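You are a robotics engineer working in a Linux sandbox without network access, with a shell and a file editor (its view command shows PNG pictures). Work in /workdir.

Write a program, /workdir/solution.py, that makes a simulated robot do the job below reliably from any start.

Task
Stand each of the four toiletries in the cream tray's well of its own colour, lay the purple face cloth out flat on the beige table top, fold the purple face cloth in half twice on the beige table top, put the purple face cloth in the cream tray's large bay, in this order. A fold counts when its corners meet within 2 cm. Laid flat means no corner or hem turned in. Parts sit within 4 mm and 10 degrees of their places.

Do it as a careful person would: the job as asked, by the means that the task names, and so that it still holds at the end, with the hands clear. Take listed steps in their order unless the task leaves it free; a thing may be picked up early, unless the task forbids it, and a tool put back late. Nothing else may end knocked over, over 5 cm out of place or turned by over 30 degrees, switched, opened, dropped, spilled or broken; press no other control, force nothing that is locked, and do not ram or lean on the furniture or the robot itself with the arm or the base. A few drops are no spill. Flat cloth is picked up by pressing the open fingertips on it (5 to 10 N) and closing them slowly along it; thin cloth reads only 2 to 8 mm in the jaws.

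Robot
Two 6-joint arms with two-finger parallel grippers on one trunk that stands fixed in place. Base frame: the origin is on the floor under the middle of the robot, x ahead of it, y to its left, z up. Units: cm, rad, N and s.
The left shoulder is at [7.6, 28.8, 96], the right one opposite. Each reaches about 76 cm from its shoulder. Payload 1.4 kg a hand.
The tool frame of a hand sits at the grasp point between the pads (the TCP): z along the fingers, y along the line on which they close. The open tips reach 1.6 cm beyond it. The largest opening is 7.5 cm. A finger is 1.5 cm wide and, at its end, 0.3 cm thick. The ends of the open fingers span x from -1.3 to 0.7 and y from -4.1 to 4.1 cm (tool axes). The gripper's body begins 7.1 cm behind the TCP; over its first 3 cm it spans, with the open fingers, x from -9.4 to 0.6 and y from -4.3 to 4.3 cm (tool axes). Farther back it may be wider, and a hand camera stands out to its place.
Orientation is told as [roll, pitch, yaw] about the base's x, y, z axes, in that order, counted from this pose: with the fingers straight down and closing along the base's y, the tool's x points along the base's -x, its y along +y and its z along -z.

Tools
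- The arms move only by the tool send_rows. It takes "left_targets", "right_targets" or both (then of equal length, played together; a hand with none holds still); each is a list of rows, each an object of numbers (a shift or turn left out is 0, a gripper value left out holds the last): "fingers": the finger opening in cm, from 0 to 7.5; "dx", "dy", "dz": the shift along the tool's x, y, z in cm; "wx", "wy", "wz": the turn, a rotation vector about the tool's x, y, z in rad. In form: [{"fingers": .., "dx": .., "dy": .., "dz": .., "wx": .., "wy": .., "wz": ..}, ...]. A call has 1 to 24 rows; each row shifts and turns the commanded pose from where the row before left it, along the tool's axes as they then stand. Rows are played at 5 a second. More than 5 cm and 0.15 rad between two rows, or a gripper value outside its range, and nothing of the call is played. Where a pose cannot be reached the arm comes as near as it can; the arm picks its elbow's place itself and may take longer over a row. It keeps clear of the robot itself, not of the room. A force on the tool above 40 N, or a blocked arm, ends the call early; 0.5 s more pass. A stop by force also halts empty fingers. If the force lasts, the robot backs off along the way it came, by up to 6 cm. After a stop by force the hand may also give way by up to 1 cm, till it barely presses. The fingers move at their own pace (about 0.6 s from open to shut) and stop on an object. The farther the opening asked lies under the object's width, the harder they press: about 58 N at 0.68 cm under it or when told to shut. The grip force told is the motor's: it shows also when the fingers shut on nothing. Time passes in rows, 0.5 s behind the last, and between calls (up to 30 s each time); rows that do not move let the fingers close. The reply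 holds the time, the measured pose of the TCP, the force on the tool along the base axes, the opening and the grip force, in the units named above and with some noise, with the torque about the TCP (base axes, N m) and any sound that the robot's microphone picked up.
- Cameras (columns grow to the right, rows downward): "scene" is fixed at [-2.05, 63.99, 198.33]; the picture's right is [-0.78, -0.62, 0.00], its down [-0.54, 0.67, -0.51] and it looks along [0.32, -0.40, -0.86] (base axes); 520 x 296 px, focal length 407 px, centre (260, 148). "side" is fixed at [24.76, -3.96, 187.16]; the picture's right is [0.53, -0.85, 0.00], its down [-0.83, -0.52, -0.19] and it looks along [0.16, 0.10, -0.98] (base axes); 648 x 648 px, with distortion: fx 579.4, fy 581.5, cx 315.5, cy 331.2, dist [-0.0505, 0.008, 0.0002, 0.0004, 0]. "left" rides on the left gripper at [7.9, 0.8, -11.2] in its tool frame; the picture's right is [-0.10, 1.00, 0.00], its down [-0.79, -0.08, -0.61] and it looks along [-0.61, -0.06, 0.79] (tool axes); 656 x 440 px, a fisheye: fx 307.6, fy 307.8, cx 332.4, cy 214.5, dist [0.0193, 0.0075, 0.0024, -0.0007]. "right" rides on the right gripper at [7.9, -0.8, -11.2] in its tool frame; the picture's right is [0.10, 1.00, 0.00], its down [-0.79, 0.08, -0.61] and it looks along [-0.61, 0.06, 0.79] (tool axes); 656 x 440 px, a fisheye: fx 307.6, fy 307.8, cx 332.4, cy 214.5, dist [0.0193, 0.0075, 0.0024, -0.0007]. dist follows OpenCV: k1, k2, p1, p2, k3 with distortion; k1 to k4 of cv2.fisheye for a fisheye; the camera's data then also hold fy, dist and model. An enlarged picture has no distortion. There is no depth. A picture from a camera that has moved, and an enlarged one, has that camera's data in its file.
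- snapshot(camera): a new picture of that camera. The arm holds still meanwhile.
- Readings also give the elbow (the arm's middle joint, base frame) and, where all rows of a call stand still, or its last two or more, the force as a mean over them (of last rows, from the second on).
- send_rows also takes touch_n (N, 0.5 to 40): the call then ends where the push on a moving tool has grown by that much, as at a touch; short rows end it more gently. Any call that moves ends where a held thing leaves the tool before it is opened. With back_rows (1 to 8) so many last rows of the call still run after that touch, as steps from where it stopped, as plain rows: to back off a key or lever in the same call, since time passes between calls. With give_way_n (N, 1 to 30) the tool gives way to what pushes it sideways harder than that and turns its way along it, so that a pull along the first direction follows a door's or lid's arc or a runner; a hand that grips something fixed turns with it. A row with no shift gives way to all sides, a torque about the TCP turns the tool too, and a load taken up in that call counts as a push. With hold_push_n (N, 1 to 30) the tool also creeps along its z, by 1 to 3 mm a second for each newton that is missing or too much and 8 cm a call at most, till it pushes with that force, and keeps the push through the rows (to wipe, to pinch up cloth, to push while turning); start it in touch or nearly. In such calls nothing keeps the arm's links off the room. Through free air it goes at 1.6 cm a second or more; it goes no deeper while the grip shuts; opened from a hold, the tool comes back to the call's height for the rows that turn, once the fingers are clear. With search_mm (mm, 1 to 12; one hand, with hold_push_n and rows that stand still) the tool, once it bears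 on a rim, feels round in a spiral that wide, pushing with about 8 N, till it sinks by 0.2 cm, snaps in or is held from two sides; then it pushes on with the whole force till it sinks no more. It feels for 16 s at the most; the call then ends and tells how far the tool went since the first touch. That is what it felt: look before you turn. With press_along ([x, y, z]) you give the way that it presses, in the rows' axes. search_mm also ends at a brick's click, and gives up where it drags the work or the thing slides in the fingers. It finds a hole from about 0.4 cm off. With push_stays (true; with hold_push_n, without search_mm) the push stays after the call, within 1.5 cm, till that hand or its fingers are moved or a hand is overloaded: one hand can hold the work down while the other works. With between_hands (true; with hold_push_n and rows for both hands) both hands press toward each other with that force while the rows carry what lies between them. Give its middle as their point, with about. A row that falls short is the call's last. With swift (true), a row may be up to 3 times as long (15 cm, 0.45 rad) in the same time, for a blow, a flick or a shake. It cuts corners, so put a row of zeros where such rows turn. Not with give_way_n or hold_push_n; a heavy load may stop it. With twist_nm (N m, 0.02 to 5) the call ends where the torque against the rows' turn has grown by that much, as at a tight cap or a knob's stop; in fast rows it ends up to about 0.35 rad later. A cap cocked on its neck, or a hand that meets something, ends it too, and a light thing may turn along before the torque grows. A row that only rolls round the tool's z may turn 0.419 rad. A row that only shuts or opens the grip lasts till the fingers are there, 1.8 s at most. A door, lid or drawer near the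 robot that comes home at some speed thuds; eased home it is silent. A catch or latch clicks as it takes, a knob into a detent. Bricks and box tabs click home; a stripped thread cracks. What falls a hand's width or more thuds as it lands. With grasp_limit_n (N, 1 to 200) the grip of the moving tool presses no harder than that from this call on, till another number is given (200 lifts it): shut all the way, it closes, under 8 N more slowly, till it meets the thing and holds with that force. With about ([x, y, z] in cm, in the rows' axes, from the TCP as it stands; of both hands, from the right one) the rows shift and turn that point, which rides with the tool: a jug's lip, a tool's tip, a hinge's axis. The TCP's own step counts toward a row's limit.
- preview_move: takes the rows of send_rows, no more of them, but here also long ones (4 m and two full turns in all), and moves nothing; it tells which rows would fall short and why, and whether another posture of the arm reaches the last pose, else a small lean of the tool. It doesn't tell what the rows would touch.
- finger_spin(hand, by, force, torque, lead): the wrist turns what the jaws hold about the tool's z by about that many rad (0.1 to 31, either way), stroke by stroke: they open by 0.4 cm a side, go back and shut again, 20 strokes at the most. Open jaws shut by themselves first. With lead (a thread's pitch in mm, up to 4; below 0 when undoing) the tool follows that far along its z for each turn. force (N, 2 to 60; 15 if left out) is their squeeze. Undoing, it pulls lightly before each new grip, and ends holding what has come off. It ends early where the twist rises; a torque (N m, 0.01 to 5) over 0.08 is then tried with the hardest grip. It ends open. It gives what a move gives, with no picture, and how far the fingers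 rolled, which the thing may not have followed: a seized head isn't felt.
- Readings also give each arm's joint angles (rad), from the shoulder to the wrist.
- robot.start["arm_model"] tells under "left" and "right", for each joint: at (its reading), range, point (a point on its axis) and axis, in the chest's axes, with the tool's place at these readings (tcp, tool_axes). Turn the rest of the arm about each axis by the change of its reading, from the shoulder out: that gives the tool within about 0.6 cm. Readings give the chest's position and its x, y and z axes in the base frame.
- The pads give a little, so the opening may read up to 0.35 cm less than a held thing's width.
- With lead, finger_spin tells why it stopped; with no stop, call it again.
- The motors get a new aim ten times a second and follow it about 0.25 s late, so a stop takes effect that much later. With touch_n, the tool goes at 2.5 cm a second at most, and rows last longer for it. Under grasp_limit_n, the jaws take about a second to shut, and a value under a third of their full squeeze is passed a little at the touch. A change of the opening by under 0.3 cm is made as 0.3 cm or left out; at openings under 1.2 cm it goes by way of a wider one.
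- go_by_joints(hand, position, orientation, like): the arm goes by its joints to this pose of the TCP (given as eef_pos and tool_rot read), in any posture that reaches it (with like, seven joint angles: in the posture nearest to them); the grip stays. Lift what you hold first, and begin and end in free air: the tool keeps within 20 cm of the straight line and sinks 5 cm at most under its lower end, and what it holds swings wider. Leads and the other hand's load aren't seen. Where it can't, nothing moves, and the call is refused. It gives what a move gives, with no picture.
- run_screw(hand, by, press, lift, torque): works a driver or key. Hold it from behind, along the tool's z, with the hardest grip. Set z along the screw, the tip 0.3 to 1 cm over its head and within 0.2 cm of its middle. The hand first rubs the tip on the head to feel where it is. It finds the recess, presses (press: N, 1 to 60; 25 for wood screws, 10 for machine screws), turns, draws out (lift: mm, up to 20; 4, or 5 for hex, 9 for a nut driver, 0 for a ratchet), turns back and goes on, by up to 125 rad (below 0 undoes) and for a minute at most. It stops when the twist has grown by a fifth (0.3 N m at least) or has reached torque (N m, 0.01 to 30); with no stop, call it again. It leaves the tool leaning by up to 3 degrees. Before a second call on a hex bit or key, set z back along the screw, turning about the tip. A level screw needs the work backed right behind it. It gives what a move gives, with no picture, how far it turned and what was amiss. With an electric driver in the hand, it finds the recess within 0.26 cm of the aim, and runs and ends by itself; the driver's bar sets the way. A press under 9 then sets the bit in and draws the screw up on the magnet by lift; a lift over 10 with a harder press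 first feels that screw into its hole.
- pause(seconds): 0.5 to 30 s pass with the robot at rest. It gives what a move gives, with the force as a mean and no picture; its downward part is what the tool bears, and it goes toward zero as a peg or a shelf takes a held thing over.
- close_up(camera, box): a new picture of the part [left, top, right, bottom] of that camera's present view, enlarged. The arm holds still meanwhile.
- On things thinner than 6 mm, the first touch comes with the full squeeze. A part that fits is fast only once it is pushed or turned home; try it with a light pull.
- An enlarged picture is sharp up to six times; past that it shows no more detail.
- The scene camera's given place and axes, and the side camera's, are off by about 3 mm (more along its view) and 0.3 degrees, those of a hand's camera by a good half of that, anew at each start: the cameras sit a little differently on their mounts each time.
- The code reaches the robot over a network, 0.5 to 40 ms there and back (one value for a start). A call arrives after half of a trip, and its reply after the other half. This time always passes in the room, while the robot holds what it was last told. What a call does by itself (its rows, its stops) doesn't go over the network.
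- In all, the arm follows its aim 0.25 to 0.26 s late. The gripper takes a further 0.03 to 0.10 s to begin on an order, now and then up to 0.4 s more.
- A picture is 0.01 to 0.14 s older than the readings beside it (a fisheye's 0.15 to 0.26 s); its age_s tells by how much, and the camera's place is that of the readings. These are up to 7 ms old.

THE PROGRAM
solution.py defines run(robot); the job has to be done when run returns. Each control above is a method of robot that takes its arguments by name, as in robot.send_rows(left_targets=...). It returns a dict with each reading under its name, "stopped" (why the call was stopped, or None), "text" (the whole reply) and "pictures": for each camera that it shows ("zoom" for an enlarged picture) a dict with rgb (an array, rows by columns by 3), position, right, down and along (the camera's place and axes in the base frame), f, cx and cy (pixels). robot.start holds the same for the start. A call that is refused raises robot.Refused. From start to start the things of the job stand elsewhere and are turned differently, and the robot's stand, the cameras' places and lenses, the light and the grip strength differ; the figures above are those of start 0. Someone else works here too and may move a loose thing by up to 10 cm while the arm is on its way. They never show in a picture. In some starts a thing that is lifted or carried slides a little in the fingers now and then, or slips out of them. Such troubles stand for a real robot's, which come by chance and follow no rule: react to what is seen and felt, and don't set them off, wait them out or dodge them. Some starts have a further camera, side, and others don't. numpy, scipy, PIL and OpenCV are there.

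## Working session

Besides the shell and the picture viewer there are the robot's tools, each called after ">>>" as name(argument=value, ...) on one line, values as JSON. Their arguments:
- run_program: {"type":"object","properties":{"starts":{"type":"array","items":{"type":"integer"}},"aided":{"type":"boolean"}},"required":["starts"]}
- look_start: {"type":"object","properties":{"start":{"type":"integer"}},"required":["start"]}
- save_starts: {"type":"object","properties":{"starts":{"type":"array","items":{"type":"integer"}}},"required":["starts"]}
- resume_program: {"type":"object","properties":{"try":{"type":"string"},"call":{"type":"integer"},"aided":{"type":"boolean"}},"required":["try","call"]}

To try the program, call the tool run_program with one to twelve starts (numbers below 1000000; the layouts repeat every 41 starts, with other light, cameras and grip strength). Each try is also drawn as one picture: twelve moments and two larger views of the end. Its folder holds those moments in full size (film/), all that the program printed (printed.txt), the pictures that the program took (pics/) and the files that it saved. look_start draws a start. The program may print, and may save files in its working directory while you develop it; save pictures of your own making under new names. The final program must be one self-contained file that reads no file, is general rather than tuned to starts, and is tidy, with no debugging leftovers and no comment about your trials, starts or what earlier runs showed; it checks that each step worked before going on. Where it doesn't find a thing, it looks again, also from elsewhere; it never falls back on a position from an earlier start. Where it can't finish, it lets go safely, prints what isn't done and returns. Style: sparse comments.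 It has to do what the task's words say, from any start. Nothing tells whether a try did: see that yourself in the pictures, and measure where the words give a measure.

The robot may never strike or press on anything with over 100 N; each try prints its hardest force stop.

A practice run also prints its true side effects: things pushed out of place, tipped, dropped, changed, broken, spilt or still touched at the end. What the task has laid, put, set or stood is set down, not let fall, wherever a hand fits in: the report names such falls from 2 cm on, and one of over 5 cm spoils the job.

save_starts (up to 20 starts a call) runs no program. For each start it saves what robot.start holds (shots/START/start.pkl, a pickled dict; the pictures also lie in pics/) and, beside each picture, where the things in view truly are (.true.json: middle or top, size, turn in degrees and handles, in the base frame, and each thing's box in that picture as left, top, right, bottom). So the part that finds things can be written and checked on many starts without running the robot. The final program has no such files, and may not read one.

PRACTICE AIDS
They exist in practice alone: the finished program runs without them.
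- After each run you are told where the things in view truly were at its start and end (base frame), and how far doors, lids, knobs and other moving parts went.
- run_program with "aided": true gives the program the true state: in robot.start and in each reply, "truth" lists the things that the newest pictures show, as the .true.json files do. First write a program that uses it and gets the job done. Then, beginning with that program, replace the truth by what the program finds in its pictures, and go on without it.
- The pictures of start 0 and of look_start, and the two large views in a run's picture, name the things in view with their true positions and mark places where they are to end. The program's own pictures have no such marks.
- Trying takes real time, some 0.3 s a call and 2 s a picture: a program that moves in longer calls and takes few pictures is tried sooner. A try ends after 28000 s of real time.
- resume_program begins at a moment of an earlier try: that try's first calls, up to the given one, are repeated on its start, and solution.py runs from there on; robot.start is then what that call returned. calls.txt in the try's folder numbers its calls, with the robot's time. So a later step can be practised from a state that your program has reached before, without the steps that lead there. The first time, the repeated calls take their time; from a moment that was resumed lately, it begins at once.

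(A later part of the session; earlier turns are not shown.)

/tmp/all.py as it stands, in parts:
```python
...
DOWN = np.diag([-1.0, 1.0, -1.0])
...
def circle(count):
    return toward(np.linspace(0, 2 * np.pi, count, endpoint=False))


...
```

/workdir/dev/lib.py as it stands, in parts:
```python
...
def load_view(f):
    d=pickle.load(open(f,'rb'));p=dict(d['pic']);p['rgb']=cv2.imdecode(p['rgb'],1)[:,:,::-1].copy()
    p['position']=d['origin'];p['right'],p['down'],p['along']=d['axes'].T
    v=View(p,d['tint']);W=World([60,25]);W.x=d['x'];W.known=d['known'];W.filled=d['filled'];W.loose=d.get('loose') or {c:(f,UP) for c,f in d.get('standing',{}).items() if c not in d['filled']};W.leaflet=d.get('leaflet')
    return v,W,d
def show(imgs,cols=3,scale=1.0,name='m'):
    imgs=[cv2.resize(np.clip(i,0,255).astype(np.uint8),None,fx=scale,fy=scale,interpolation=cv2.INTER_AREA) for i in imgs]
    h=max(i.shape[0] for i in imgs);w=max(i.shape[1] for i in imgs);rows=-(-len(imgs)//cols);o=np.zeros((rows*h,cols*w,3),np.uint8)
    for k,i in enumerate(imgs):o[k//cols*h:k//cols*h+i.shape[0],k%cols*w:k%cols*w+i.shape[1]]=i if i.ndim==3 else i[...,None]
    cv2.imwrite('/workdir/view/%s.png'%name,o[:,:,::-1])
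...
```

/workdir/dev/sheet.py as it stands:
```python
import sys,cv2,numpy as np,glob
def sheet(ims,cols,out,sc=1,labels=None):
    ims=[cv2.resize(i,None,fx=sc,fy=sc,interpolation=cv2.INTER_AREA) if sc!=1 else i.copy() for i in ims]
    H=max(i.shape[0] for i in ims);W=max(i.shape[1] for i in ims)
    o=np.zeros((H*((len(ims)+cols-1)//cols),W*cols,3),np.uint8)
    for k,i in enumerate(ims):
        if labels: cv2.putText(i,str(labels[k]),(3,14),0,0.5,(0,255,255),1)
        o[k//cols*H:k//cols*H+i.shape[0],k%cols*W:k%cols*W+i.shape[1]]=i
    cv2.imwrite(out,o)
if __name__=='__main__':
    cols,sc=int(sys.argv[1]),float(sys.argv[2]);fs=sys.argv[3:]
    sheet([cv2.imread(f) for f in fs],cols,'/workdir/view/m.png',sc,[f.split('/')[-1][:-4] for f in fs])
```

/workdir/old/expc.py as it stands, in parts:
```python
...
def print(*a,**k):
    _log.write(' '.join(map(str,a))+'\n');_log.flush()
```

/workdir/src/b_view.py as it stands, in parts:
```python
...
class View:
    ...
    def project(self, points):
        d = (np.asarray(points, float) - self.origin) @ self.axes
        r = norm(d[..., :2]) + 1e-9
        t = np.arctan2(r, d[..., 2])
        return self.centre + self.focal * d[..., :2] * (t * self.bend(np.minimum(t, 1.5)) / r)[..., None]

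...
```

```bash
cd /workdir; grep -n -E "look|shift|trouble|TROUBLE|close|outline" runs/073_start362/log.txt | cut -c1-260 | sed -n 1,60p; sed -n 40,110p src/x_trace.py | cut -c1-260
```

```text
4:  4.5  look 1 left [45] {'kit'} kit [35.65 52.39  4.51] red [0. 0. 0.] sl [-0.  -0.1 -0.  -0.  -0.  -0. ] real 8
5:  4.5  look 2 right [32] {'red'} kit [35.65 52.43  4.51] red [ 30.35 -13.39  -0.11] sl [-0. -0. -0. -0.  0.  0.] real 12
7:  7.9  look 3 left [48] {'kit'} kit [35.62 52.45  4.51] red [ 30.32 -13.29  -0.11] sl [-0.  -0.1 -0.  -0.  -0.1  0. ] real 17
8:  7.9  look 4 right [39] {'red'} kit [35.62 52.42  4.51] red [ 30.34 -13.46  -0.11] sl [-0.1  0.   0.  -0.   0.1  0. ] real 19
10: 10.7  look 5 left [41, 25] {'kit'} kit [35.56 52.42  4.51] red [ 30.33 -13.37  -0.12] sl [ 0.1 -0.  -0.1 -0.  -0.1 -0. ] real 24
11: 10.7  look 6 right [43] {'red'} kit [35.56 52.41  4.51] red [ 30.38 -13.43  -0.11] sl [ 0.   0.   0.  -0.   0.1 -0. ] real 26
13: 15.0  look 7 left [45, 19] {'kit'} kit [35.5  52.41  4.51] red [ 30.38 -13.48  -0.11] sl [-0.  -0.1 -0.1  0.1 -0.2  0. ] real 32
14: 15.0  look 8 right [43] {'red'} kit [35.5  52.38  4.51] red [ 30.34 -13.44  -0.11] sl [-0.1  0.1  0.  -0.1  0.1  0. ] real 34
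16: 20.8  look 9 left [] set() kit [35.5  52.38  4.51] red [ 30.34 -13.44  -0.11] sl [0. 0. 0. 0. 0. 0.] real 43
17: 20.8  look 10 right [40] set() kit [35.47 52.39  4.51] red [ 30.2  -13.44  -0.12] sl [ 0.  -0.1 -0.1 -0.  -0.2  0.1] real 45
23: 28.4  look 11 right [41] set() kit [35.47 52.4   4.51] red [ 30.2  -13.42  -0.12] sl [-0.   0.   0.   0.   0.1 -0.1] real 54
24: 28.4  close right 2 shift [-0.98 -0.57] 0.83 true 0.3
33: 48.2  look 12 left [44, 30] {'kit'} kit [35.44 52.42  4.51] red [ 30.19 -13.44  -0.12] sl [-0.1 -0.  -0.  -0.   0.1  0.1] real 101
34: 48.2  look 13 right [52] {'kit'} kit [35.53 52.5   4.52] red [ 30.09 -13.7   -0.12] sl [ 0.2  0.2  0.2  0.1  0.  -0.1] real 103
39: 51.9  look 14 left [] set() kit [35.52 52.49  4.52] red [ 30.07 -13.7   -0.12] sl [ 0. -0. -0. -0. -0. -0.] real 109
40: 51.9  look 15 right [] set() kit [35.52 52.5   4.52] red [ 30.06 -13.7   -0.12] sl [ 0.  -0.  -0.  -0.  -0.1  0. ] real 111
41: 51.9  close left 4 shift [ 0.01 -0.15] 0.9 true 0.36
42: 51.9  close right 5 shift [-0.32  0.53] 0.8 true 0.25
59: 81.0  look 16 left [44, 36, 28] {'kit'} kit [35.47 52.51  4.52] red [ 30.05 -13.79  -0.11] sl [ 0.   0.  -0.  -0.1 -0.  -0.1] real 187
60: 81.0  look 17 right [46] set() kit [35.47 52.51  4.52] red [ 30.05 -13.7   -0.11] sl [-0.   0.   0.1  0.1 -0.  -0.1] real 188
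65: 84.5  look 18 left [] set() kit [35.38 52.48  4.52] red [ 30.02 -13.72  -0.11] sl [ 0.  -0.1 -0.1 -0.1  0.1 -0.1] real 193
66: 84.5  look 19 right [] set() kit [35.4  52.49  4.52] red [ 30.02 -13.72  -0.11] sl [ 0.1  0.   0.   0.  -0.  -0.1] real 195
67: 84.5  close left 7 shift None None true 0.3
68: 84.5 TROUBLE 49 the cloth has shifted 
70: 88.2  look 20 left [] set() kit [35.4  52.6   4.52] red [ 30.03 -13.68  -0.11] sl [ 0.5  0.   0.   0.  -0.5  0. ] real 200
71: 88.2  look 21 right [40] set() kit [35.4  52.61  4.52] red [ 30.03 -13.68  -0.11] sl [ 0.   0.1  0.1  0.1 -0.  -0.1] real 202
76: 92.2  look 22 left [] set() kit [35.39 52.52  4.51] red [ 30.02 -13.71  -0.11] sl [-0.3 -0.1 -0.  -0.   0.2 -0.1] real 208
77: 92.2  look 23 right [] set() kit [35.4  52.53  4.51] red [ 30.02 -13.71  -0.11] sl [ 0.1  0.   0.   0.  -0.  -0. ] real 210
78: 92.2  close left 9 shift None None true 3.19
79: 92.2 TROUBLE 55 the cloth has shifted 
84:107.4  look 24 left [46, 33] {'kit'} kit [35.42 52.49  4.51] red [ 30.03 -13.71  -0.11] sl [-0.1 -0.1 -0.1 -0.   0.   0. ] real 225
85:107.4  look 25 right [43] {'kit'} kit [35.42 52.48  4.51] red [ 30.03 -13.72  -0.11] sl [ 0.   0.   0.   0.1  0.  -0.1] real 226
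88:109.9  look 26 left [42, 39] {'kit'} kit [35.42 52.45  4.52] red [ 30.03 -13.73  -0.11] sl [-0.1 -0.  -0.  -0.   0.2 -0.1] real 230
89:109.9  look 27 right [39] {'red'} kit [35.42 52.45  4.52] red [ 30.01 -13.71  -0.12] sl [-0.   0.1  0.1  0.1  0.  -0.1] real 232
96:120.8  look 28 left [] set() kit [35.43 52.46  4.52] red [ 30.01 -13.7   -0.12] sl [ 0.  0.  0.  0. -0.  0.] real 246
97:120.8  close left 12 shift None None true 0.28
98:120.8 TROUBLE 68 the cloth has shifted 
101:128.6  look 29 left [39, 21, 18] {'kit'} kit [35.42 52.43  4.51] red [ 30.07 -13.7   -0.12] sl [-0.  -0.  -0.1  0.   0.  -0. ] real 256
102:128.6  look 30 right [43] set() kit [35.42 52.43  4.51] red [ 30.05 -13.72  -0.12] sl [ 0.1  0.1  0.1  0.   0.  -0.1] real 258
109:133.7 TROUBLE 75 a hand falls short: row 1 (row 1: the arm would meet the other arm; short by 2.3 cm and 0.105 rad) 
111:136.9  look 31 left [] set() kit [35.44 52.45  4.52] red [ 30.06 -13.72  -0.12] sl [ 0.1  0.1  0.1  0.1 -0.1  0. ] real 268
112:136.9  look 32 right [41] set() kit [35.46 52.46  4.51] red [ 30.04 -13.75  -0.12] sl [ 0.2  0.1  0.1  0.   0.  -0.1] real 270
119:147.7  look 33 left [] {'kit'} kit [35.54 52.57  4.51] red [ 30.05 -13.72  -0.12] sl [ 0.1 -0.3 -0.1  0.   0.1  0.2] real 282
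120:147.7  close left 15 shift None None true 8.51
129:167.4  look 34 left [41] {'red', 'kit'} kit [35.53 52.61  4.52] red [ 30.02 -13.79  -0.12] sl [ 0.1 -0.  -0.  -0.1 -0.1 -0. ] real 328
130:167.4  look 35 right [38, 15] set() kit [35.53 52.61  4.51] red [ 29.99 -13.79  -0.12] sl [ 0.1 -0.  -0.1 -0.1 -0.1 -0.1] real 330
133:169.8  look 36 left [52, 43] {'kit'} kit [35.49 52.6   4.51] red [ 30.04 -13.79  -0.12] sl [ 0.  -0.1 -0.1  0.1 -0.1  0. ] real 335
134:169.8  look 37 right [41] {'red'} kit [35.49 52.6   4.51] red [ 30.04 -13.72  -0.12] sl [ 0.1 -0.  -0.  -0.  -0.1 -0.1] real 337
139:173.1  look 38 left [49] {'kit'} kit [35.5  52.58  4.51] red [ 30.03 -13.72  -0.12] sl [-0.1  0.   0.   0.   0.1  0. ] real 343
140:173.1  look 39 right [] {'red'} kit [35.5  52.59  4.51] red [ 30.   -13.66  -0.12] sl [-0.3  0.1  0.1  0.1  0.3 -0.1] real 344
141:173.1  close left 18 shift [0.23 0.16] 0.77 true 0.28
142:173.1  close right 19 shift [0.05 0.12] 0.85 true 0.3
150:186.4  look 40 left [19] {'kit'} kit [35.51 52.59  4.51] red [ 30.   -13.66  -0.12] sl [-0.  0.  0.  0. -0.  0.] real 382
151:186.4  close left 20 shift [-0.97  0.68] 0.77 true 0.24
157:194.9 TROUBLE 108 the cloth has left the fingers 
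162:202.7  look 41 left [44] {'kit'} kit [35.49 52.58  4.51] red [ 30.03 -13.66  -0.12] sl [-0.  -0.  -0.1  0.1 -0.2  0.1] real 431
163:202.7  look 42 right [41] set() kit [35.49 52.58  4.51] red [ 30.02 -13.67  -0.12] sl [ 0.  -0.  -0.  -0.   0.  -0.1] real 433
168:205.8  look 43 left [] {'kit'} kit [35.51 52.62  4.51] red [ 30.02 -13.67  -0.12] sl [ 0.1 -0.   0.   0.1  0.   0.1] real 440
169:205.8  look 44 right [] set() kit [35.51 52.62  4.51] red [ 30.   -13.62  -0.12] sl [-0.3  0.   0.1  0.   0.2 -0.1] real 441
170:205.8  close left 22 shift [-0.02 -0.04] 0.84 true 0.23
    return np.array(_S['T']['purple face cloth']['own_corners']) if 'purple face cloth' in _S['T'] else None


def keep(im, tag):
    _S['k'] = _S.get('k', 0) + 1
    cv2.imwrite('c%02d_%s.png' % (_S['k'], tag), np.ascontiguousarray(im[:, :, ::-1]))
    return _S['k']


def trace(kind, bot, *a):
    if kind == 'send':
        rows, reply = a
        say('  send', _S['calls'], [(m.name[0], len(r), m.pose[0].round(2).tolist(), m.opening, m.force.round().tolist()) for m, r in rows.items()], (bot.stopped or '')[:110])
        if _S.get('cine'):
            cine(bot, _S['cine'])
    elif kind == 'look':
        arm, v = a; _S['n'] += 1; W = bot.world
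        pickle.dump(dict(x=W.x, known=W.known, filled=W.filled, loose=W.loose, leaflet=W.leaflet, cov=W.cov, slack=arm.slack, calls=_S['calls'], origin=v.origin, axes=v.axes, tint=v.tint, arm=arm.name, pose=arm.pose, held=arm.held,
                         pic=dict(rgb=cv2.imencode('.jpg', v.raw[:, :, ::-1], [1, 97])[1], f=v.focal[0], fy=v.focal[1], cx=v.centre[0], cy=v.centre[1], dist=v.dist), T=_S['T']), open('v%03d.pkl' % _S['n'], 'wb'))
        say(' look', _S['n'], arm.name, [len(g[1]) for g in v.fit.lines], v.confirms, 'kit', W.pose('kit'), 'red', W.pose('red'), 'sl', np.degrees(arm.slack).round(1), 'real', round(time.time() - _S['t0']))
    elif kind == 'load':
        arm, v, foot, axis, share = a; c = arm.held[0]; t = _S['T'].get(NAMES[c]); k = _S['T'].get('cream shower kit tray')
        seat = placed(bot.world.pose('kit'), well(c)); extra = ''
        if t and k: extra = 'true', np.array(t['centre'][:2]) - placed(np.r_[k['centre'][:2], rad(k['yaw'])], well(c)), t.get('foot_top_z'), t.get('tilt')
        say(' load', c, 'off', foot[:2] - seat, 'z', foot[2], 'tilt', np.degrees(axis[:2]), 'moved', foot - arm.load()[1], 'share', share, *extra)
    elif kind == 'outline':
        o = a[0]; k = keep(draw(o, corners()), 'o'); t = _S['T'].get('purple face cloth', {})
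        pickle.dump(dict(ring=o.ring, seen=o.seen, T=t, views=list(range(_S['n'] - len(o.views) + 1, _S['n'] + 1)), centre=o.centre), open('o%02d.pkl' % k, 'wb'))
        say('OUTLINE', k, 'seen', o.seen.mean(), 'area', o.area / CLOTH_SIDE ** 2, 'open', t.get('lies_open'), t.get('own_corners'), 'call', _S['calls'])
    elif kind == 'close':
        arm, o, old, c = a
        if o.found:
            o.centre = old.at; k = keep(draw(o, corners(), half=8, marks=[old.at]), 'n')
        say(' close', arm.name, _S.get('k'), 'shift', c and c.at - old.at, c and c.squareness, 'true', corners() is not None and norm(corners()[:, :2] - (c or old).at).min())
    elif kind == 'pinch':
        say(' PINCH', [(m.name[0], m.opening, (m.tip - lifted(xy, 0)).round(1).tolist(), m.force.round().tolist(), round(math.degrees(facing(R))), round(math.degrees(math.acos(min(1, -R[2, 2]))))) for m, (xy, R) in a[0].items()])
    elif kind == 'under':
        arm, o, end, c = a
        if o.found:
            o.centre = end; keep(draw(o, corners(), half=8, marks=[end]), 'u')
        say(' under', arm.name, _S.get('k'), 'shift', c and c.at - end, c and c.squareness, 'true', cs())
    elif kind == 'laid':
        say(' laid', [(m.name[0], (m.tip - lifted(xy, 0)).round(1).tolist()) for m, xy in a[0].items()], cs())
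    elif kind == 'lower':
        say(' LOWER', _S['calls'], [(m.name[0], l and round(float(l), 2), round(float(a[1][m]), 1), m.opening) for m, l in a[0].items()], 'hem', a[2], 'view', _S['n'], cs())
    elif kind == 'scoop':
        say(' SCOOP', [(m.name[0], m.opening, round(float((m.tip[:2] - e) @ i), 1), round(math.degrees(facing(R))), round(math.degrees(math.acos(min(1, -R[2, 2])))), m.force.round().tolist()) for m, (e, i, R) in a[0].items()], cs())
    elif kind == 'peek':
        v, xy, outward = a; _S['k'] = _S.get('k', 0) + 1; p = dict(v.picture); p['rgb'] = cv2.imencode('.png', p['rgb'][:, :, ::-1])[1]
        pickle.dump(dict(pic=p, C=corners(), at=xy, outward=outward, tint=v.tint, view=_S['n'], stage=_S.get('stage')), open('z%02d.pkl' % _S['k'], 'wb'))
        say(' peek', _S['k'], xy, (v.picture['position'] - lifted(xy, 75)).round(1))
    elif kind == 'mid':
        if corners() is None: return
        spots, = a; c = corners()[:, :2]
        if min(m.opening for m in spots) > 2:
            q = near_and_far(c); _S['idx'] = np.array([[norm(c - p).argmin() for p in pair] for pair in q]); _S['mids'] = q.mean(0); _S['ahead'] = unit((q[1] - q[0]).sum(0))
        ahead = _S['ahead']
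        say(' MID', [(m.name[0], 'aim', round(float((xy - mid) @ ahead), 2), 'tip', round(float((m.tip[:2] - mid) @ ahead), 2), round(float((m.tip[:2] - mid) @ left_of(ahead)), 1), m.opening) for (m, (xy, R)), mid in zip(spots.items(), _S['mids'])], 'sides', n
    elif kind == 'hang':
        bot.robot.snapshot(camera='left'); r = bot.robot.snapshot(camera='right')
        if corners() is not None: say(' HANG', [(m.tip.round(1).tolist(), m.opening) for m in bot.arms], (corners()[_S['idx'].T.ravel()] - np.repeat([m.tip for m in bot.arms], 2, 0)).round(1).tolist())
    elif kind == 'tent':
        spots, cc = a
        bot.play({arm: [by_tip(lifted(xy, 76.0), R)] for arm, (xy, R) in spots.items()}, step=1.5, rest=2)
        a = mismatch(bot, cc),
        if corners() is None: return say(' TENT', a[0].round(2).tolist())
        c = corners()[:, :2][_S['idx']]; along = unit((bot.left.tip - bot.right.tip)[:2])
        true = [[(2 * m.tip[:2] - c[0, k] - c[1, k]) @ left_of(along), (c[0, k] - c[1, k]) @ along, norm(c[0, k] - c[1, k])] for k, m in enumerate(bot.arms)]
        say(' TENT', a[0].round(2).tolist(), 'true', np.round(true, 2).tolist(), [m.opening for m in bot.arms], 'view', _S['n'])
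    elif kind == 'bottles':
        say('BOTTLES', _S['calls'], truth_bottles())
```

```bash
cd /workdir; sed -n 55,128p runs/073_start362/log.txt | cut -c1-300 | grep -v "  send" ; cd runs/073_start362; python3 ../../dev/sheet.py 4 0.8 c06_o.png c07_n.png c08_o.png c09_n.png c10_o.png c11_o.png c12_n.png c14_o.png
```

```text
 81.0  look 16 left [44, 36, 28] {'kit'} kit [35.47 52.51  4.52] red [ 30.05 -13.79  -0.11] sl [ 0.   0.  -0.  -0.1 -0.  -0.1] real 187
 81.0  look 17 right [46] set() kit [35.47 52.51  4.52] red [ 30.05 -13.7   -0.11] sl [-0.   0.   0.1  0.1 -0.  -0.1] real 188
 81.0 OUTLINE 6 seen 1.0 area 0.99 open 0.96 [[55.9, 3.1, 74.3], [26.9, 0.5, 74.3], [25.2, 29.1, 74.3], [51.8, 32.7, 74.4]] call 46
 81.0 shape 46 [27.04 29.81 29.84 30.51] [0.21 0.28 1.29 0.55] 0.99
 81.0 STAGE 46 0 None 0 [26.8, 28.7, 29.1, 29.9, 40.2, 40.7] [[55.9, 3.1, 74.3], [26.9, 0.5, 74.3], [25.2, 29.1, 74.3], [51.8, 32.7, 74.4]]
 84.5  look 18 left [] set() kit [35.38 52.48  4.52] red [ 30.02 -13.72  -0.11] sl [ 0.  -0.1 -0.1 -0.1  0.1 -0.1] real 193
 84.5  look 19 right [] set() kit [35.4  52.49  4.52] red [ 30.02 -13.72  -0.11] sl [ 0.1  0.   0.   0.  -0.  -0.1] real 195
 84.5  close left 7 shift None None true 0.3
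 84.5 TROUBLE 49 the cloth has shifted 
 88.2  look 20 left [] set() kit [35.4  52.6   4.52] red [ 30.03 -13.68  -0.11] sl [ 0.5  0.   0.   0.  -0.5  0. ] real 200
 88.2  look 21 right [40] set() kit [35.4  52.61  4.52] red [ 30.03 -13.68  -0.11] sl [ 0.   0.1  0.1  0.1 -0.  -0.1] real 202
 88.2 OUTLINE 8 seen 0.99 area 0.88 open 0.96 [[55.9, 3.1, 74.3], [26.9, 0.5, 74.3], [25.2, 29.1, 74.3], [51.8, 32.7, 74.4]] call 52
 88.2 shape 52 [20.8  29.49 33.57 34.31] [2.19 0.2  2.28 0.27] 0.88
 88.2 STAGE 52 0 None 0 [26.8, 28.7, 29.1, 29.9, 40.2, 40.7] [[55.9, 3.1, 74.3], [26.9, 0.5, 74.3], [25.2, 29.1, 74.3], [51.8, 32.7, 74.4]]
 92.2  look 22 left [] set() kit [35.39 52.52  4.51] red [ 30.02 -13.71  -0.11] sl [-0.3 -0.1 -0.  -0.   0.2 -0.1] real 208
 92.2  look 23 right [] set() kit [35.4  52.53  4.51] red [ 30.02 -13.71  -0.11] sl [ 0.1  0.   0.   0.  -0.  -0. ] real 210
 92.2  close left 9 shift None None true 3.19
 92.2 TROUBLE 55 the cloth has shifted 
107.4  look 24 left [46, 33] {'kit'} kit [35.42 52.49  4.51] red [ 30.03 -13.71  -0.11] sl [-0.1 -0.1 -0.1 -0.   0.   0. ] real 225
107.4  look 25 right [43] {'kit'} kit [35.42 52.48  4.51] red [ 30.03 -13.72  -0.11] sl [ 0.   0.   0.   0.1  0.  -0.1] real 226
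107.4 OUTLINE 10 seen 0.88 area 0.96 open 0.96 [[55.9, 3.1, 74.3], [26.9, 0.5, 74.3], [25.2, 29.1, 74.3], [51.8, 32.7, 74.4]] call 61
109.9  look 26 left [42, 39] {'kit'} kit [35.42 52.45  4.52] red [ 30.03 -13.73  -0.11] sl [-0.1 -0.  -0.  -0.   0.2 -0.1] real 230
109.9  look 27 right [39] {'red'} kit [35.42 52.45  4.52] red [ 30.01 -13.71  -0.12] sl [-0.   0.1  0.1  0.1  0.  -0.1] real 232
109.9 OUTLINE 11 seen 1.0 area 0.98 open 0.96 [[55.9, 3.1, 74.3], [26.9, 0.5, 74.3], [25.2, 29.1, 74.3], [51.8, 32.7, 74.4]] call 64
109.9 shape 64 [27.09 29.25 29.97 30.19] [0.23 0.32 1.24 0.64] 0.98
109.9 STAGE 64 0 None 0 [26.8, 28.7, 29.1, 29.9, 40.2, 40.7] [[55.9, 3.1, 74.3], [26.9, 0.5, 74.3], [25.2, 29.1, 74.3], [51.8, 32.7, 74.4]]
120.8  look 28 left [] set() kit [35.43 52.46  4.52] red [ 30.01 -13.7   -0.12] sl [ 0.  0.  0.  0. -0.  0.] real 246
120.8  close left 12 shift None None true 0.28
120.8 TROUBLE 68 the cloth has shifted 
128.6  look 29 left [39, 21, 18] {'kit'} kit [35.42 52.43  4.51] red [ 30.07 -13.7   -0.12] sl [-0.  -0.  -0.1  0.   0.  -0. ] real 256
128.6  look 30 right [43] set() kit [35.42 52.43  4.51] red [ 30.05 -13.72  -0.12] sl [ 0.1  0.1  0.1  0.   0.  -0.1] real 258
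128.6 OUTLINE 13 seen 1.0 area 0.99 open 0.96 [[55.9, 3.1, 74.3], [26.9, 0.5, 74.3], [25.2, 29.1, 74.3], [51.8, 32.7, 74.4]] call 72
128.6 shape 72 [26.94 29.45 29.98 30.74] [0.22 0.11 1.27 0.74] 0.99
128.6 STAGE 72 0 None 0 [26.8, 28.7, 29.1, 29.9, 40.2, 40.7] [[55.9, 3.1, 74.3], [26.9, 0.5, 74.3], [25.2, 29.1, 74.3], [51.8, 32.7, 74.4]]
133.7 TROUBLE 75 a hand falls short: row 1 (row 1: the arm would meet the other arm; short by 2.3 cm and 0.105 rad) 
136.9  look 31 left [] set() kit [35.44 52.45  4.52] red [ 30.06 -13.72  -0.12] sl [ 0.1  0.1  0.1  0.1 -0.1  0. ] real 268
136.9  look 32 right [41] set() kit [35.46 52.46  4.51] red [ 30.04 -13.75  -0.12] sl [ 0.2  0.1  0.1  0.   0.  -0.1] real 270
136.9 OUTLINE 14 seen 0.97 area 0.87 open 0.96 [[55.9, 3.1, 74.3], [26.9, 0.5, 74.3], [25.2, 29.1, 74.3], [51.8, 32.7, 74.4]] call 78
136.9 shape 78 [16.73 31.19 34.57 38.64] [0.16 0.24 2.49 2.01] 0.87
136.9 STAGE 78 0 None 0 [26.8, 28.7, 29.1, 29.9, 40.2, 40.7] [[55.9, 3.1, 74.3], [26.9, 0.5, 74.3], [25.2, 29.1, 74.3], [51.8, 32.7, 74.4]]
147.7  look 33 left [] {'kit'} kit [35.54 52.57  4.51] red [ 30.05 -13.72  -0.12] sl [ 0.1 -0.3 -0.1  0.   0.1  0.2] real 282
147.7  close left 15 shift None None true 8.51
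156.6  PINCH [('l', 0.76, [-0.1, -0.0, 74.5], [-1.0, -0.0, 16.0], -4, 0)]
```

```bash
cd /workdir; cat src/h_outline.py; cat src/j_cloth.py
```

```text
class Corner:
    """A point of the cloth's outline: its place, the ways along its two edges and how far these run straight."""

    def __init__(self, ring, seen, k, step):
        def stretch(sign, start, end):
            return ring[(k + sign * np.arange(round(start / step), round(end / step) + 1)) % len(ring)]

        lines = []
        for sign in (1, -1):
            points = stretch(sign, 0.8, 3.6)
            way = np.linalg.svd(points - points.mean(0))[2][0]
            lines.append((points.mean(0), way * np.sign(way @ (points[-1] - points[0]))))
        (a, u), (b, v) = lines
        self.edges, self.inward = np.array([u, v]), unit(u + v)
        self.angle = math.acos(np.clip(u @ v, -1, 1))
        apex = a + u * np.linalg.lstsq(np.c_[u, -v], b - a, rcond=1e-3)[0][0]
        self.blunt = norm(ring - apex).min()
        self.at = apex if self.blunt < 0.6 else ring[k]
        self.runs = []
        for sign in (1, -1):
            points = stretch(sign, 0.8, 32) - self.at
            bulge = np.abs(np.tril(left_of(unit(points)) @ points.T)).max(1)
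            self.runs.append(norm(points[np.argmax(np.r_[bulge > 0.3 + 0.025 * norm(points), True]) - 1]))
        self.seen = seen[(k + np.arange(-8, 9)) % len(ring)].mean() > 0.7

    @property
    def squareness(self):
        """About 1 for one of the cloth's own corners lying free, less for the end of a fold."""
        right = math.exp(-((self.angle - np.pi / 2) / 0.3) ** 2)
        return right * (0.5 + 0.25 * np.minimum(np.array(self.runs) / 10, 1).sum()) / (1 + (self.blunt / 0.8) ** 2)


class Outline:
    """The cloth's outline on the table top, merged from some views."""
    CELL, STEP = 0.15, 0.2

    def __init__(self, views, centre, half=36.0, z=TABLE_Z + 0.3):
        self.views = views
        self.origin = np.asarray(centre[:2]) - half
        cells = self.origin + self.CELL * np.stack(np.mgrid[:2 * half / self.CELL, :2 * half / self.CELL], -1)
        cloth, bare = np.zeros((2,) + cells.shape[:2], bool)
        for view in views:
            purple = view.colour('purple')
            clear = ~purple & ~view.hidden & (view.table | view.colour('red') | ~view.by_fingers) & (view.value > 30)
            close = norm(cells - view.origin[:2]) < 1.9 * (view.origin[2] - z)
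            found = view.at(blur(np.dstack([purple, clear]), 0.7), lifted(cells, z)) > 0.5
            cloth |= found[..., 0] & close
            bare |= found[..., 1] & close
        parts = blobs(grown(grown(cloth & ~bare, -1), 1), 20 / self.CELL ** 2)
        self.found, self.corners = bool(parts), []
        if not parts:
            return
        self.mask = ndimage.binary_fill_holes(parts[0])
        self.area, self.centre = self.mask.sum() * self.CELL ** 2, cells[self.mask].mean(0)
        pixels = max(cv2.findContours(self.mask.astype(np.uint8), cv2.RETR_EXTERNAL, cv2.CHAIN_APPROX_NONE)[0], key=len)[:, 0, ::-1]
        seen = grown(bare & ~self.mask, 5)[tuple(pixels.T)]
        ring = ndimage.gaussian_filter1d(cells[tuple(pixels.T)], 1.2, axis=0, mode='wrap')
        length = np.r_[0, np.cumsum(norm(np.diff(ring, axis=0)))]
        even = np.arange(0, length[-1], self.STEP)
        self.ring = np.stack([np.interp(even, length, c) for c in ring.T], -1)
        self.seen = np.interp(even, length, seen) > 0.5
        ahead, back = (np.roll(self.ring, k, 0) - self.ring for k in (-10, 10))
        bend = wrap(bearing(ahead) - bearing(-back))
        bend *= np.sign(bend.sum())
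        peaks = np.nonzero((bend == ndimage.maximum_filter1d(bend, 21, mode='wrap')) & (bend > 0.6))[0]
        self.corners = [c for c in (Corner(self.ring, self.seen, k, self.STEP) for k in peaks) if c.seen]

    def nearest(self, xy, within):
        near = [c for c in self.corners if norm(c.at - xy) < within]
        return min(near, key=lambda c: norm(c.at - xy), default=None)

    def box(self):
        """The rectangle that fits best, as its four corners, and how far the outline strays from it near each of them."""
        (x, y), size, angle = cv2.minAreaRect(self.ring.astype(np.float32))
        pose, half = np.array([x, y, rad(angle)]), np.array(size) / 2
        local = within(pose, self.ring)
        side = np.argmin(np.c_[half - local, half + local], 1)
        lines = []
        for k in range(4):
            points = self.ring[side == k] if (side == k).sum() > 5 else self.ring
            vx, vy, px, py = cv2.fitLine(points.astype(np.float32), cv2.DIST_HUBER, 0.2, 0.01, 0.01).ravel()
            lines.append((np.array([-vy, vx]), vx * py - vy * px))
        corners = np.array([np.linalg.lstsq(np.array([a[0], b[0]]), np.array([a[1], b[1]]), rcond=1e-3)[0]
                            for a, b in zip(lines, lines[1:] + lines[:1])], float)
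        return corners, norm(corners[:, None] - self.ring).min(1)


def breadth(points, low, high):
    """How far apart along x the two sides of a centred outline lie, where y is between these bounds."""
    x = points[(points[:, 1] > low) & (points[:, 1] < high), 0]
    return x[x > 3].mean() - x[x < -3].mean()


def hem_shift(view, edge, inward):
    """How far inward of `edge` a close view shows the cloth's outline; None if it shows none there."""
    close = Outline([view], edge, 12)
    if not close.found:
        return None
    local = within(np.r_[edge, bearing(inward)], close.ring[close.seen])
    local = local[(np.abs(local[:, 0]) < 3.5) & (np.abs(local[:, 1]) < 4.5)]
    return np.median(local[:, 0]) if len(local) > 8 else None


def hem_and_fold(view, corner, way, along, radius):
    """How far from a corner of the lower layer its hem and a fold of this radius lie; None if the view hides the fold."""
    close = Outline([view], corner + 7 * (way + along), 22)
    if not close.found:
        return None
    u, v = (close.ring - corner) @ way, (close.ring - corner) @ along
    straight = close.seen & (np.abs(np.roll(u, 4) - np.roll(u, -4)) < 0.6) & (v > 0.5) & (v < 8)
    hem, fold = u[straight & (u > -0.5) & (u < 3)], u[straight & (np.abs(u - 16) < 6)]
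    if len(fold) < 6:
        return None
    slope = (np.median(fold) - (view.origin[:2] - corner) @ way) / (view.origin[2] - TABLE_Z)
    return np.median(hem) if len(hem) > 5 else 0.0, np.median(fold) - slope * (radius - 0.3) - radius * (math.hypot(1, slope) - 1)


NOWHERE = np.zeros((0, 2))


def best_place(bot, red):
    """(score, middle) of the best place for the flat cloth, with the red tray at the pose `red`."""
    world, half = bot.world, CLOTH_SIDE / 2
    middles = np.stack(np.mgrid[42.5:52:1.0, -20:22:0.5], -1).reshape(-1, 2)
    edge = middles[:, None] + sides([half, half], 13, 0)[0]
    gaps = [world.on_table(edge) - 0.5, world.from_leaflet(edge) - 0.5, box_distance(within(world.pose('kit'), edge), KIT_HALF)]
    if red is not None:
        gaps.append(box_distance(within(red, edge), RED_HALF))
    room = np.min(gaps, (0, 2))
    reach = np.max([norm(middles + [half - 1.3, np.sign(arm.kin.base[1]) * (half - 1.3)] - arm.kin.base) for arm in bot.arms], 0)
    score = np.minimum(room, 3.5) + 0.1 * np.minimum(room, 7) - 0.05 * reach - np.maximum(reach - 58, 0) - 0.1 * np.abs(middles[:, 0] - 44.5)
    return score.max(), middles[score.argmax()]


class Flattener:
    """Works the cloth toward lying flat at its place, one move at a time."""
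    # How far inside a corner to pinch. Deep inside, only the top layer is caught.
    SHALLOW, DEEP = 2.0, 4.6

    def __init__(self, hands):
        self.hands, self.bot = hands, hands.bot
        self.begin()

    def begin(self, folds=0, own_corners=NOWHERE):
        self.folds, self.own_corners, self.held_at = folds, own_corners, NOWHERE
        self.inset = self.DEEP if folds else self.SHALLOW
        self.largest, self.stalls = 0.0, 0

    def worth(self, corner):
        fresh = norm(self.held_at - corner.at).min(initial=9) > 4
        own = norm(self.own_corners - corner.at).min(initial=9) < 5
        return corner.squareness * (1 if fresh else 0.7) + 0.25 * fresh * (corner.angle < 2.2) + 0.6 * own + self.hands.whim()

    def pair_worth(self, a, b):
        """How likely the cloth is to hang flat when held at these two corners."""
        span = norm(a.at - b.at)
        straight = min(max((run for run, edge in zip(c.runs, c.edges) if edge @ (o.at - c.at) > 0.95 * span), default=0) for c, o in ((a, b), (b, a)))
        return self.worth(a) + self.worth(b) + 0.4 * min(straight / span, 1) - 0.15 * max(span - CLOTH_SIDE - 1.5, 0)

    def axes(self, arm, corner):
        heading = arm.heading(corner.at)
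        yaw = heading + wrap(bearing(corner.edges[0]) - heading, np.pi / 2) if self.folds else None
        return self.hands.pinch_axes(arm, corner.at + self.inset * corner.inward, yaw)

    def best_pair(self, outline):
        """The two corners to lift the cloth by, {arm: (corner, tool axes)}; None if it has to be drawn over first."""
        hands, left, right = self.hands, self.bot.left, self.bot.right
        pairs = sorted(((self.pair_worth(a, b), a, b) for a, b in itertools.permutations(outline.corners, 2)
                        if a.at[1] > b.at[1] and norm(a.at - b.at) > 10), key=lambda p: -p[0])
        for worth, a, b in pairs:
            if worth < pairs[0][0] - 0.45 or hands.setbacks % 3 == 2:
                break
            spots = {arm: c.at + self.inset * c.inward for arm, c in ((left, a), (right, b))}
            axes = {left: self.axes(left, a), right: self.axes(right, b)}
            if all(np.isfinite(cost) for cost, _ in axes.values()):
                if all(hands.apart({arm: by_tip(lifted(spots[arm], z), R) for arm, (_, R) in axes.items()}) > 3.0 for z in (75, 81)):
                    return {left: (a, axes[left][1]), right: (b, axes[right][1])}
        return None

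    def draw_over(self, outline, place, high):
        """Drags the cloth by its best corner across its place, so that the rest of it trails within the other hand's reach."""
        hands, options = self.hands, []
        side = 1 if outline.centre[1] < place[1] else -1
        for corner, arm in itertools.product(outline.corners, self.bot.arms):
            start = corner.at + self.inset * corner.inward
            cost, R = self.axes(arm, corner)
            for x, beyond in itertools.product((34, 38, 42, 46), (12, 8, 4, 0, -4)):
                goal = np.array([x, place[1] + side * beyond])
                if norm(goal - arm.kin.base) < 59 and (high or norm(goal - start) > 6):
                    room = self.bot.world.clearance(lifted(np.linspace(start, goal, 8)[2:], 75)).min()
                    detour = 0.01 * abs(x - start[0]) - 0.02 * beyond - 0.03 * min(room, 8)
                    options.append((0.3 * cost - self.worth(corner) + 0.01 * start[0] + detour, corner, arm, R, goal))
        cost, corner, arm, R, goal = min(options, key=lambda o: o[0], default=[np.inf] * 5)
        if not np.isfinite(cost):
            raise Trouble('no corner of the cloth can be reached')
        self.bot.make_way(arm, corner.at, goal, place - [0, side * 12])
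        hands.pinch({arm: (corner, R)}, self.inset, 2 ** self.folds)
        start, yaw = arm.tip[:2], facing(R)
        stops = [(start + (goal - start) * t, z) for t, z in zip(np.linspace(0, 1, 6), (76.5, 77.5, 77.5, 77.5, 77, 74.9))]
        if self.bot.world.clearance(lifted(np.linspace(start, goal, 20)[1:], 76)).min() < 4:
            stops = [(start, 84)] + [(xy, 84) for xy, _ in stops[1:]] + stops[-1:]
        if high:
            back = np.array([goal[0] + 8, place[1] - side * 12])
            stops = [(start, 80), (start, 96), ((start + back) / 2, 105)]
            stops += [(back + (goal - back) * t, z) for t, z in ((0, 107), (0.35, 96), (0.65, 84), (0.9, 77), (1, 74.9))]
        hands.carry({arm: [hands.carrying(arm, lifted(xy, z), yaw + t * wrap(arm.heading(goal) - yaw))
                           for (xy, z), t in zip(stops, np.linspace(0, 1, len(stops)))]}, step=3.0)
        hands.release([arm])
        self.held_at, self.own_corners = NOWHERE, NOWHERE
        if high:
            self.begin(0, goal[None])
        return (place + goal) / 2 if high else (outline.centre + goal - start + goal) / 2

    def unfold(self, corners, shift, place):
        """Opens a single fold by the corners of its top layer, which lies this far to the left of the middle."""
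        hands, (near, far) = self.hands, near_and_far(corners)
        left, inset, spots = unit(near[0] - near[1]), self.DEEP * math.sqrt(0.5), {}
        for arm, outward in zip(self.bot.arms, (1, -1)):
            xy = near.mean(0) + (shift + outward * (CLOTH_SIDE / 2 - inset - 0.3)) * left - (inset + 0.3) * left_of(left)
            cost, R = hands.pinch_axes(arm, xy, bearing(-left_of(left)))
            if not np.isfinite(cost):
                raise Trouble('the top layer cannot be reached')
            spots[arm] = xy, R
        if hands.apart({arm: by_tip(lifted(xy, 75), R) for arm, (xy, R) in spots.items()}) < 2.5:
            raise Trouble('the hands hinder each other')
        hands.hover(spots)
        todo = list(spots)
        for attempt in range(3):
            todo = hands.close_on_top({arm: spots[arm] for arm in todo}, 2, attempt)
            if not todo:
                self.begin()
                return self.spread(False, place, self.DEEP)
        raise Trouble('the fingers do not catch the top layer')

    def spread(self, away, place, inset):
        """Lifts the cloth with both hands, draws it taut and lays it down, toward the robot or `away` from it."""
        bot, hands, arms = self.bot, self.hands, self.bot.arms
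        line, length = bot.left.tip[:2] - bot.right.tip[:2], CLOTH_SIDE - 0.65 * inset
        span, end = norm(line), place[0] + (1 if away else -1) * (length - CLOTH_SIDE / 2)
        yaws = {arm: np.clip(facing(arm.pose[1]) + np.pi / 2 - bearing(line), -0.6, 0.6) for arm in arms}

        def hangs_free(x):
            hem = lifted(np.c_[np.full(7, x), place[1] + np.linspace(-15, 15, 7)], 78)
            tips = {arm: np.array([x, place[1] + np.sign(arm.kin.base[1]) * 11, 108]) for arm in arms}
            return x > 26 and bot.world.clearance(hem).min() > 1 and all(hands.reaching(arm, tip, yaws[arm]) for arm, tip in tips.items())

        tops = end + (-1 if away else 1) * np.arange(31.0, 15, -1.5)
        top = next(filter(hangs_free, tops), tops[-1])

        def through(*stops):
            return {arm: [hands.carrying(arm, [x, place[1] + np.sign(arm.kin.base[1]) * apart / 2, z], yaws[arm]) for x, z, apart in stops]
                    for arm in arms}

        middle = np.clip((bot.left.tip[0] + bot.right.tip[0]) / 2, 36, 55)
        ways = through((middle, 90, span - 1), ((middle + top) / 2, 100, span - 1), (top, 108, span - 1))
        hands.carry({arm: [hands.carrying(arm, arm.tip + 4 * UP, facing(arm.pose[1]))] + way for arm, way in ways.items()}, 3.0, 1)
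        for span in np.arange(min(span + 1, 42), 43, 2.0):
            hands.carry(through((top, 108, span)), rest=1)
            taut = norm(bot.left.tip - bot.right.tip)
            trace('stretch', bot, span, taut, away)
            if span - taut > 1.3:
                break
        hands.carry(through((top, TABLE_Z + length + 3.3, taut + 0.2)), rest=4)
        stops = ((0.2, TABLE_Z + length - 2.5), (0.45, TABLE_Z + length - 11.5), (0.74, 79.5), (0.96, 76), (1, 74.9))
        hands.carry(through(*((top + t * (end - top), z, taut + 0.2) for t, z in stops)), rest=1)
        self.held_at, self.own_corners = np.array([arm.tip[:2] for arm in arms]), NOWHERE
        hands.release(arms)
        return place

    def advance(self, outline, place):
        """Makes the next move, and tells where the cloth should lie after it."""
        if outline.area > 1.08 * self.largest:
            self.largest, self.stalls = outline.area, 0
        if self.folds or self.stalls > 3:
            return self.draw_over(outline, place, True)
        pair = self.best_pair(outline)
        if pair:
            inward = sum(corner.inward for corner in self.hands.pinch(pair, self.inset).values())
            middle = self.spread(inward @ left_of(unit(self.bot.left.tip - self.bot.right.tip)[:2]) > 0.3, place, self.inset)
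        else:
            middle = self.draw_over(outline, place, False)
        self.stalls += 1
        return middle
```

View /workdir/view/m.png

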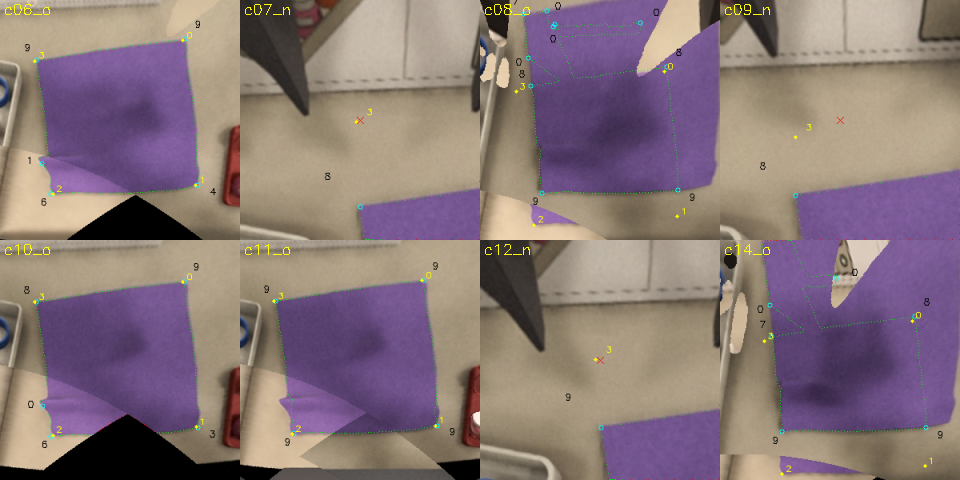

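```bash
cd /workdir; sed -n 58,80p runs/073_start362/log.txt | cut -c1-250 | grep "send"; grep -n "" runs/073_start362/calls.txt | sed -n 44,58p | cut -c1-200; cat dev/lib.py | head -60; ls runs/073_start362/pics | head -5
```

```text
 81.0   send 44 [('l', 10, [31.58, 27.58, 101.08], 7.49, [-0.0, -0.0, -1.0]), ('r', 10, [31.56, -1.75, 100.89], 7.49, [-1.0, -1.0, -3.0])] 
 84.5   send 47 [('l', 10, [49.71, 30.79, 81.3], 7.49, [6.0, 0.0, -1.0]), ('r', 10, [53.77, 3.27, 82.73], 7.49, [-6.0, -4.0, 0.0])] 
 88.2   send 50 [('l', 10, [28.6, 30.55, 100.39], 7.49, [0.0, -0.0, -1.0]), ('r', 10, [28.87, 0.73, 100.62], 7.49, [-0.0, -1.0, -0.0])] 
 92.2   send 53 [('l', 10, [51.48, 28.04, 84.09], 7.49, [0.0, -0.0, 0.0]), ('r', 10, [54.47, 3.23, 82.69], 7.49, [-6.0, -4.0, 1.0])] 
 98.8   send 56 [('l', 24, [16.45, 45.6, 98.31], 7.49, [0.0, -2.0, -3.0]), ('r', 24, [19.05, -38.02, 98.85], 7.49, [1.0, 1.0, 0.0])] 
44:44 81.0 s send_rows
45:45 81.1 s snapshot
46:46 81.4 s snapshot
47:47 84.5 s send_rows
48:48 84.5 s snapshot
49:49 85.0 s snapshot
50:50 88.2 s send_rows
51:51 88.2 s snapshot
52:52 88.7 s snapshot
53:53 92.2 s send_rows
54:54 92.2 s snapshot
55:55 92.6 s snapshot
56:56 98.8 s send_rows
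57:57 100.3 s send_rows
58:58 106.1 s send_rows
import sys,glob,pickle,time
sys.path[:0]=['/workdir/dev']
from sheet import sheet
for _f in sorted(glob.glob('/workdir/src/[a-w]_*.py')): exec(compile(open(_f).read(),_f,'exec'))
np.set_printoptions(suppress=True,linewidth=220,precision=2)


def load_view(f):
    d=pickle.load(open(f,'rb'));p=dict(d['pic']);p['rgb']=cv2.imdecode(p['rgb'],1)[:,:,::-1].copy()
    p['position']=d['origin'];p['right'],p['down'],p['along']=d['axes'].T
    v=View(p,d['tint']);W=World([60,25]);W.x=d['x'];W.known=d['known'];W.filled=d['filled'];W.loose=d.get('loose') or {c:(f,UP) for c,f in d.get('standing',{}).items() if c not in d['filled']};W.leaflet=d.get('leaflet')
    return v,W,d
def show(imgs,cols=3,scale=1.0,name='m'):
    imgs=[cv2.resize(np.clip(i,0,255).astype(np.uint8),None,fx=scale,fy=scale,interpolation=cv2.INTER_AREA) for i in imgs]
    h=max(i.shape[0] for i in imgs);w=max(i.shape[1] for i in imgs);rows=-(-len(imgs)//cols);o=np.zeros((rows*h,cols*w,3),np.uint8)
    for k,i in enumerate(imgs):o[k//cols*h:k//cols*h+i.shape[0],k%cols*w:k%cols*w+i.shape[1]]=i if i.ndim==3 else i[...,None]
    cv2.imwrite('/workdir/view/%s.png'%name,o[:,:,::-1])
def draw(o,C=None,size=300,half=24,marks=()):
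    g=np.stack(np.meshgrid(np.linspace(half,-half,size),np.linspace(half,-half,size)),-1)[...,::-1]+o.centre
    im=np.zeros((size,size,3))
    for v in o.views[::-1]:
        s=v.at(v.raw,lifted(g,74.3));ok=np.isfinite(s[...,0])&((v.at(v.hidden,lifted(g,74.3))<.5)|(im.sum(2)==0));im[ok]=s[ok]
    im=im.astype(np.uint8).copy();px=lambda p:tuple(((half-(np.array(p)[:2]-o.centre))[::-1]*size/2/half).astype(int).tolist())
    for p,s in zip(o.ring[::3],o.seen[::3]):im[min(max(px(p)[1],0),size-1),min(max(px(p)[0],0),size-1)]=(0,255,0) if s else (255,0,0)
    for c in o.corners:cv2.circle(im,px(c.at),3,(0,255,255),1);cv2.putText(im,'%.0f'%(10*c.squareness),px(c.at-3*c.inward),0,.4,(0,0,0),1)
    if C is not None:
        for i,p in enumerate(C):cv2.circle(im,px(p),2,(255,255,0),-1);cv2.putText(im,str(i),px(np.array(p[:2])+[.5,-.7]),0,.35,(255,255,0),1)
    for p in marks:cv2.drawMarker(im,px(p),(255,0,0),1,8,1)
    return im


def raw_view(f):
    """view with its read pose, arm with its readings, and the saved record"""
    import re,os
    v,W,d=load_view(f);run=os.path.dirname(f);n=int(f[-7:-4])
    line=[l for l in open(run+'/log.txt') if ' look %d '%n in l][0];sl=np.radians(np.array(re.search(r'sl \[(.*?)\]',line).group(1).split(),float))
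    start=pickle.load(open('/workdir/shots/%d/start.pkl'%(int(run.split('start')[1])%41),'rb'));arm=Arm(d['arm'],start,W);k=W.SLOT[d['arm']];x=W.x
    arm.slack=sl;p,R=d['pose'];arm.read_p,arm.read_R=p,R
    for _ in range(3):
        arm.read_q=arm.kin.inverse(arm.read_p,arm.read_R)[0];s,r=arm.error(arm.read_q,x[k:k+6],sl);arm.read_p,arm.read_R=p-s,r.T@R
    v.read_origin=arm.read_p+arm.read_R@(R.T@(v.origin-p)-x[k+9:k+12]);v.read_axes=arm.read_R@turn(x[k+6:k+9]).T@R.T@v.axes
    arm.held=d['held'];return v,arm,W,d
000_left.json
000_left.png
000_right.json
000_right.png
000_scene.json
```

```bash
cd /workdir/runs/073_start362; ls pics | sed -n 36,70p | tr '\n' ' '; python3 ../../dev/sheet.py 3 0.55 pics/045_left.png pics/048_left.png pics/051_left.png pics/054_left.png film/*03* film/*04* 2>&1 | tail -1; ls film
```

```text
038_left.png 039_right.json 039_right.png 058_left.json 058_left.png 059_right.json 059_right.png 062_left.json 062_left.png 063_right.json 063_right.png 065_left.json 065_left.png 066_right.json 066_right.png 069_left.json 069_left.png 070_right.json 070_right.png 077_left.json 077_left.png 078_right.json 078_right.png 080_left.json 080_left.png 081_right.json 081_right.png 086_left.json 086_left.png 090_left.json 090_left.png 091_right.json 091_right.png 097_left.json 097_left.png 
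00_0s.png
01_21s.png
02_31s.png
03_48s.png
04_67s.png
05_84s.png
06_99s.png
07_127s.png
08_157s.png
09_186s.png
10_209s.png
11_237s.png
```

```bash
cd /workdir; cat > dev/t1.py <<'E'
from lib import *
ims=[]
for n in (16,18,20,22,28,31):
    v,W,d=load_view(f'/workdir/runs/073_start362/v{n:03d}.pkl')
    im=v.raw.copy()
    C=np.array(d['T']['purple face cloth']['own_corners'])
    for c in C:
        uv=v.project(c) if hasattr(v,'project') else None
        cv2.circle(im,tuple(int(x) for x in np.ravel(uv)[:2]),5,(255,255,0),2)
    print(n,d['pose'][0],np.degrees(Rotation.from_matrix(d['pose'][1]@DOWN.T).as_euler('xyz')),v.origin,np.degrees(W.x[:6]),W.x[6:12])
    ims.append(im)
show(ims,3,0.6)
E
cd dev; grep -n "def " ../src/b_view.py; python3 t1.py
```

```text
3:def blur(image, sigma):
7:def sample(image, uv):
17:def grown(mask, pixels):
22:def blobs(mask, least):
31:    def __init__(self, picture):
35:    def at(self, image, points):
48:    def __init__(self, picture, tint=None):
61:    def balance(self, tint):
80:    def covered(self, points):
84:    def behind(self, centres, radii):
92:    def colour(self, name):
96:    def project(self, points):
102:    def bend(self, t):
105:    def local_rays(self, uv):
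113:    def rays(self, uv):
116:    def on_plane(self, uv, z):
120:    def at(self, image, points):
123:    def zoom(self, points):
127:    def edges(self, image, points, outward, reach, least, ridge=0.0):
16 [ 31.65  27.56 101.11] [  0.22 -20.06 -12.08] [ 20.69  30.61 109.06] [-0.21 -0.36 -0.19 -6.32 -0.29 -1.03] [-0.   -0.    0.    0.08 -0.04 -0.09]
18 [49.88 30.8  81.46] [-0.25  2.32  0.81] [42.38 31.48 93.26] [-0.21 -0.51 -0.19 -6.21 -0.27 -1.05] [-0.   -0.    0.    0.06 -0.04 -0.11]
20 [ 28.59  30.19 100.36] [  0.3  -22.12 -12.14] [ 17.35  33.28 107.93] [-0.17 -0.52 -0.19 -6.2  -0.35 -1.07] [-0.   -0.    0.    0.05 -0.05 -0.1 ]
22 [51.53 28.36 84.16] [-0.13 -5.34 -2.31] [42.62 29.48 94.72] [-0.27 -0.55 -0.18 -6.17 -0.35 -1.17] [-0.   -0.    0.    0.05 -0.04 -0.11]
28 [49.54 30.91 82.34] [-0.32  1.41  0.88] [41.88 31.59 93.87] [-0.25 -0.51 -0.18 -6.24 -0.32 -1.13] [-0.   -0.    0.    0.05 -0.04 -0.11]
31 [ 29.    32.78 100.35] [ -0.18 -20.5    3.3 ] [ 17.59  32.93 108.25] [-0.24 -0.48 -0.21 -6.22 -0.33 -1.12] [-0.    0.    0.    0.05 -0.04 -0.11]
```

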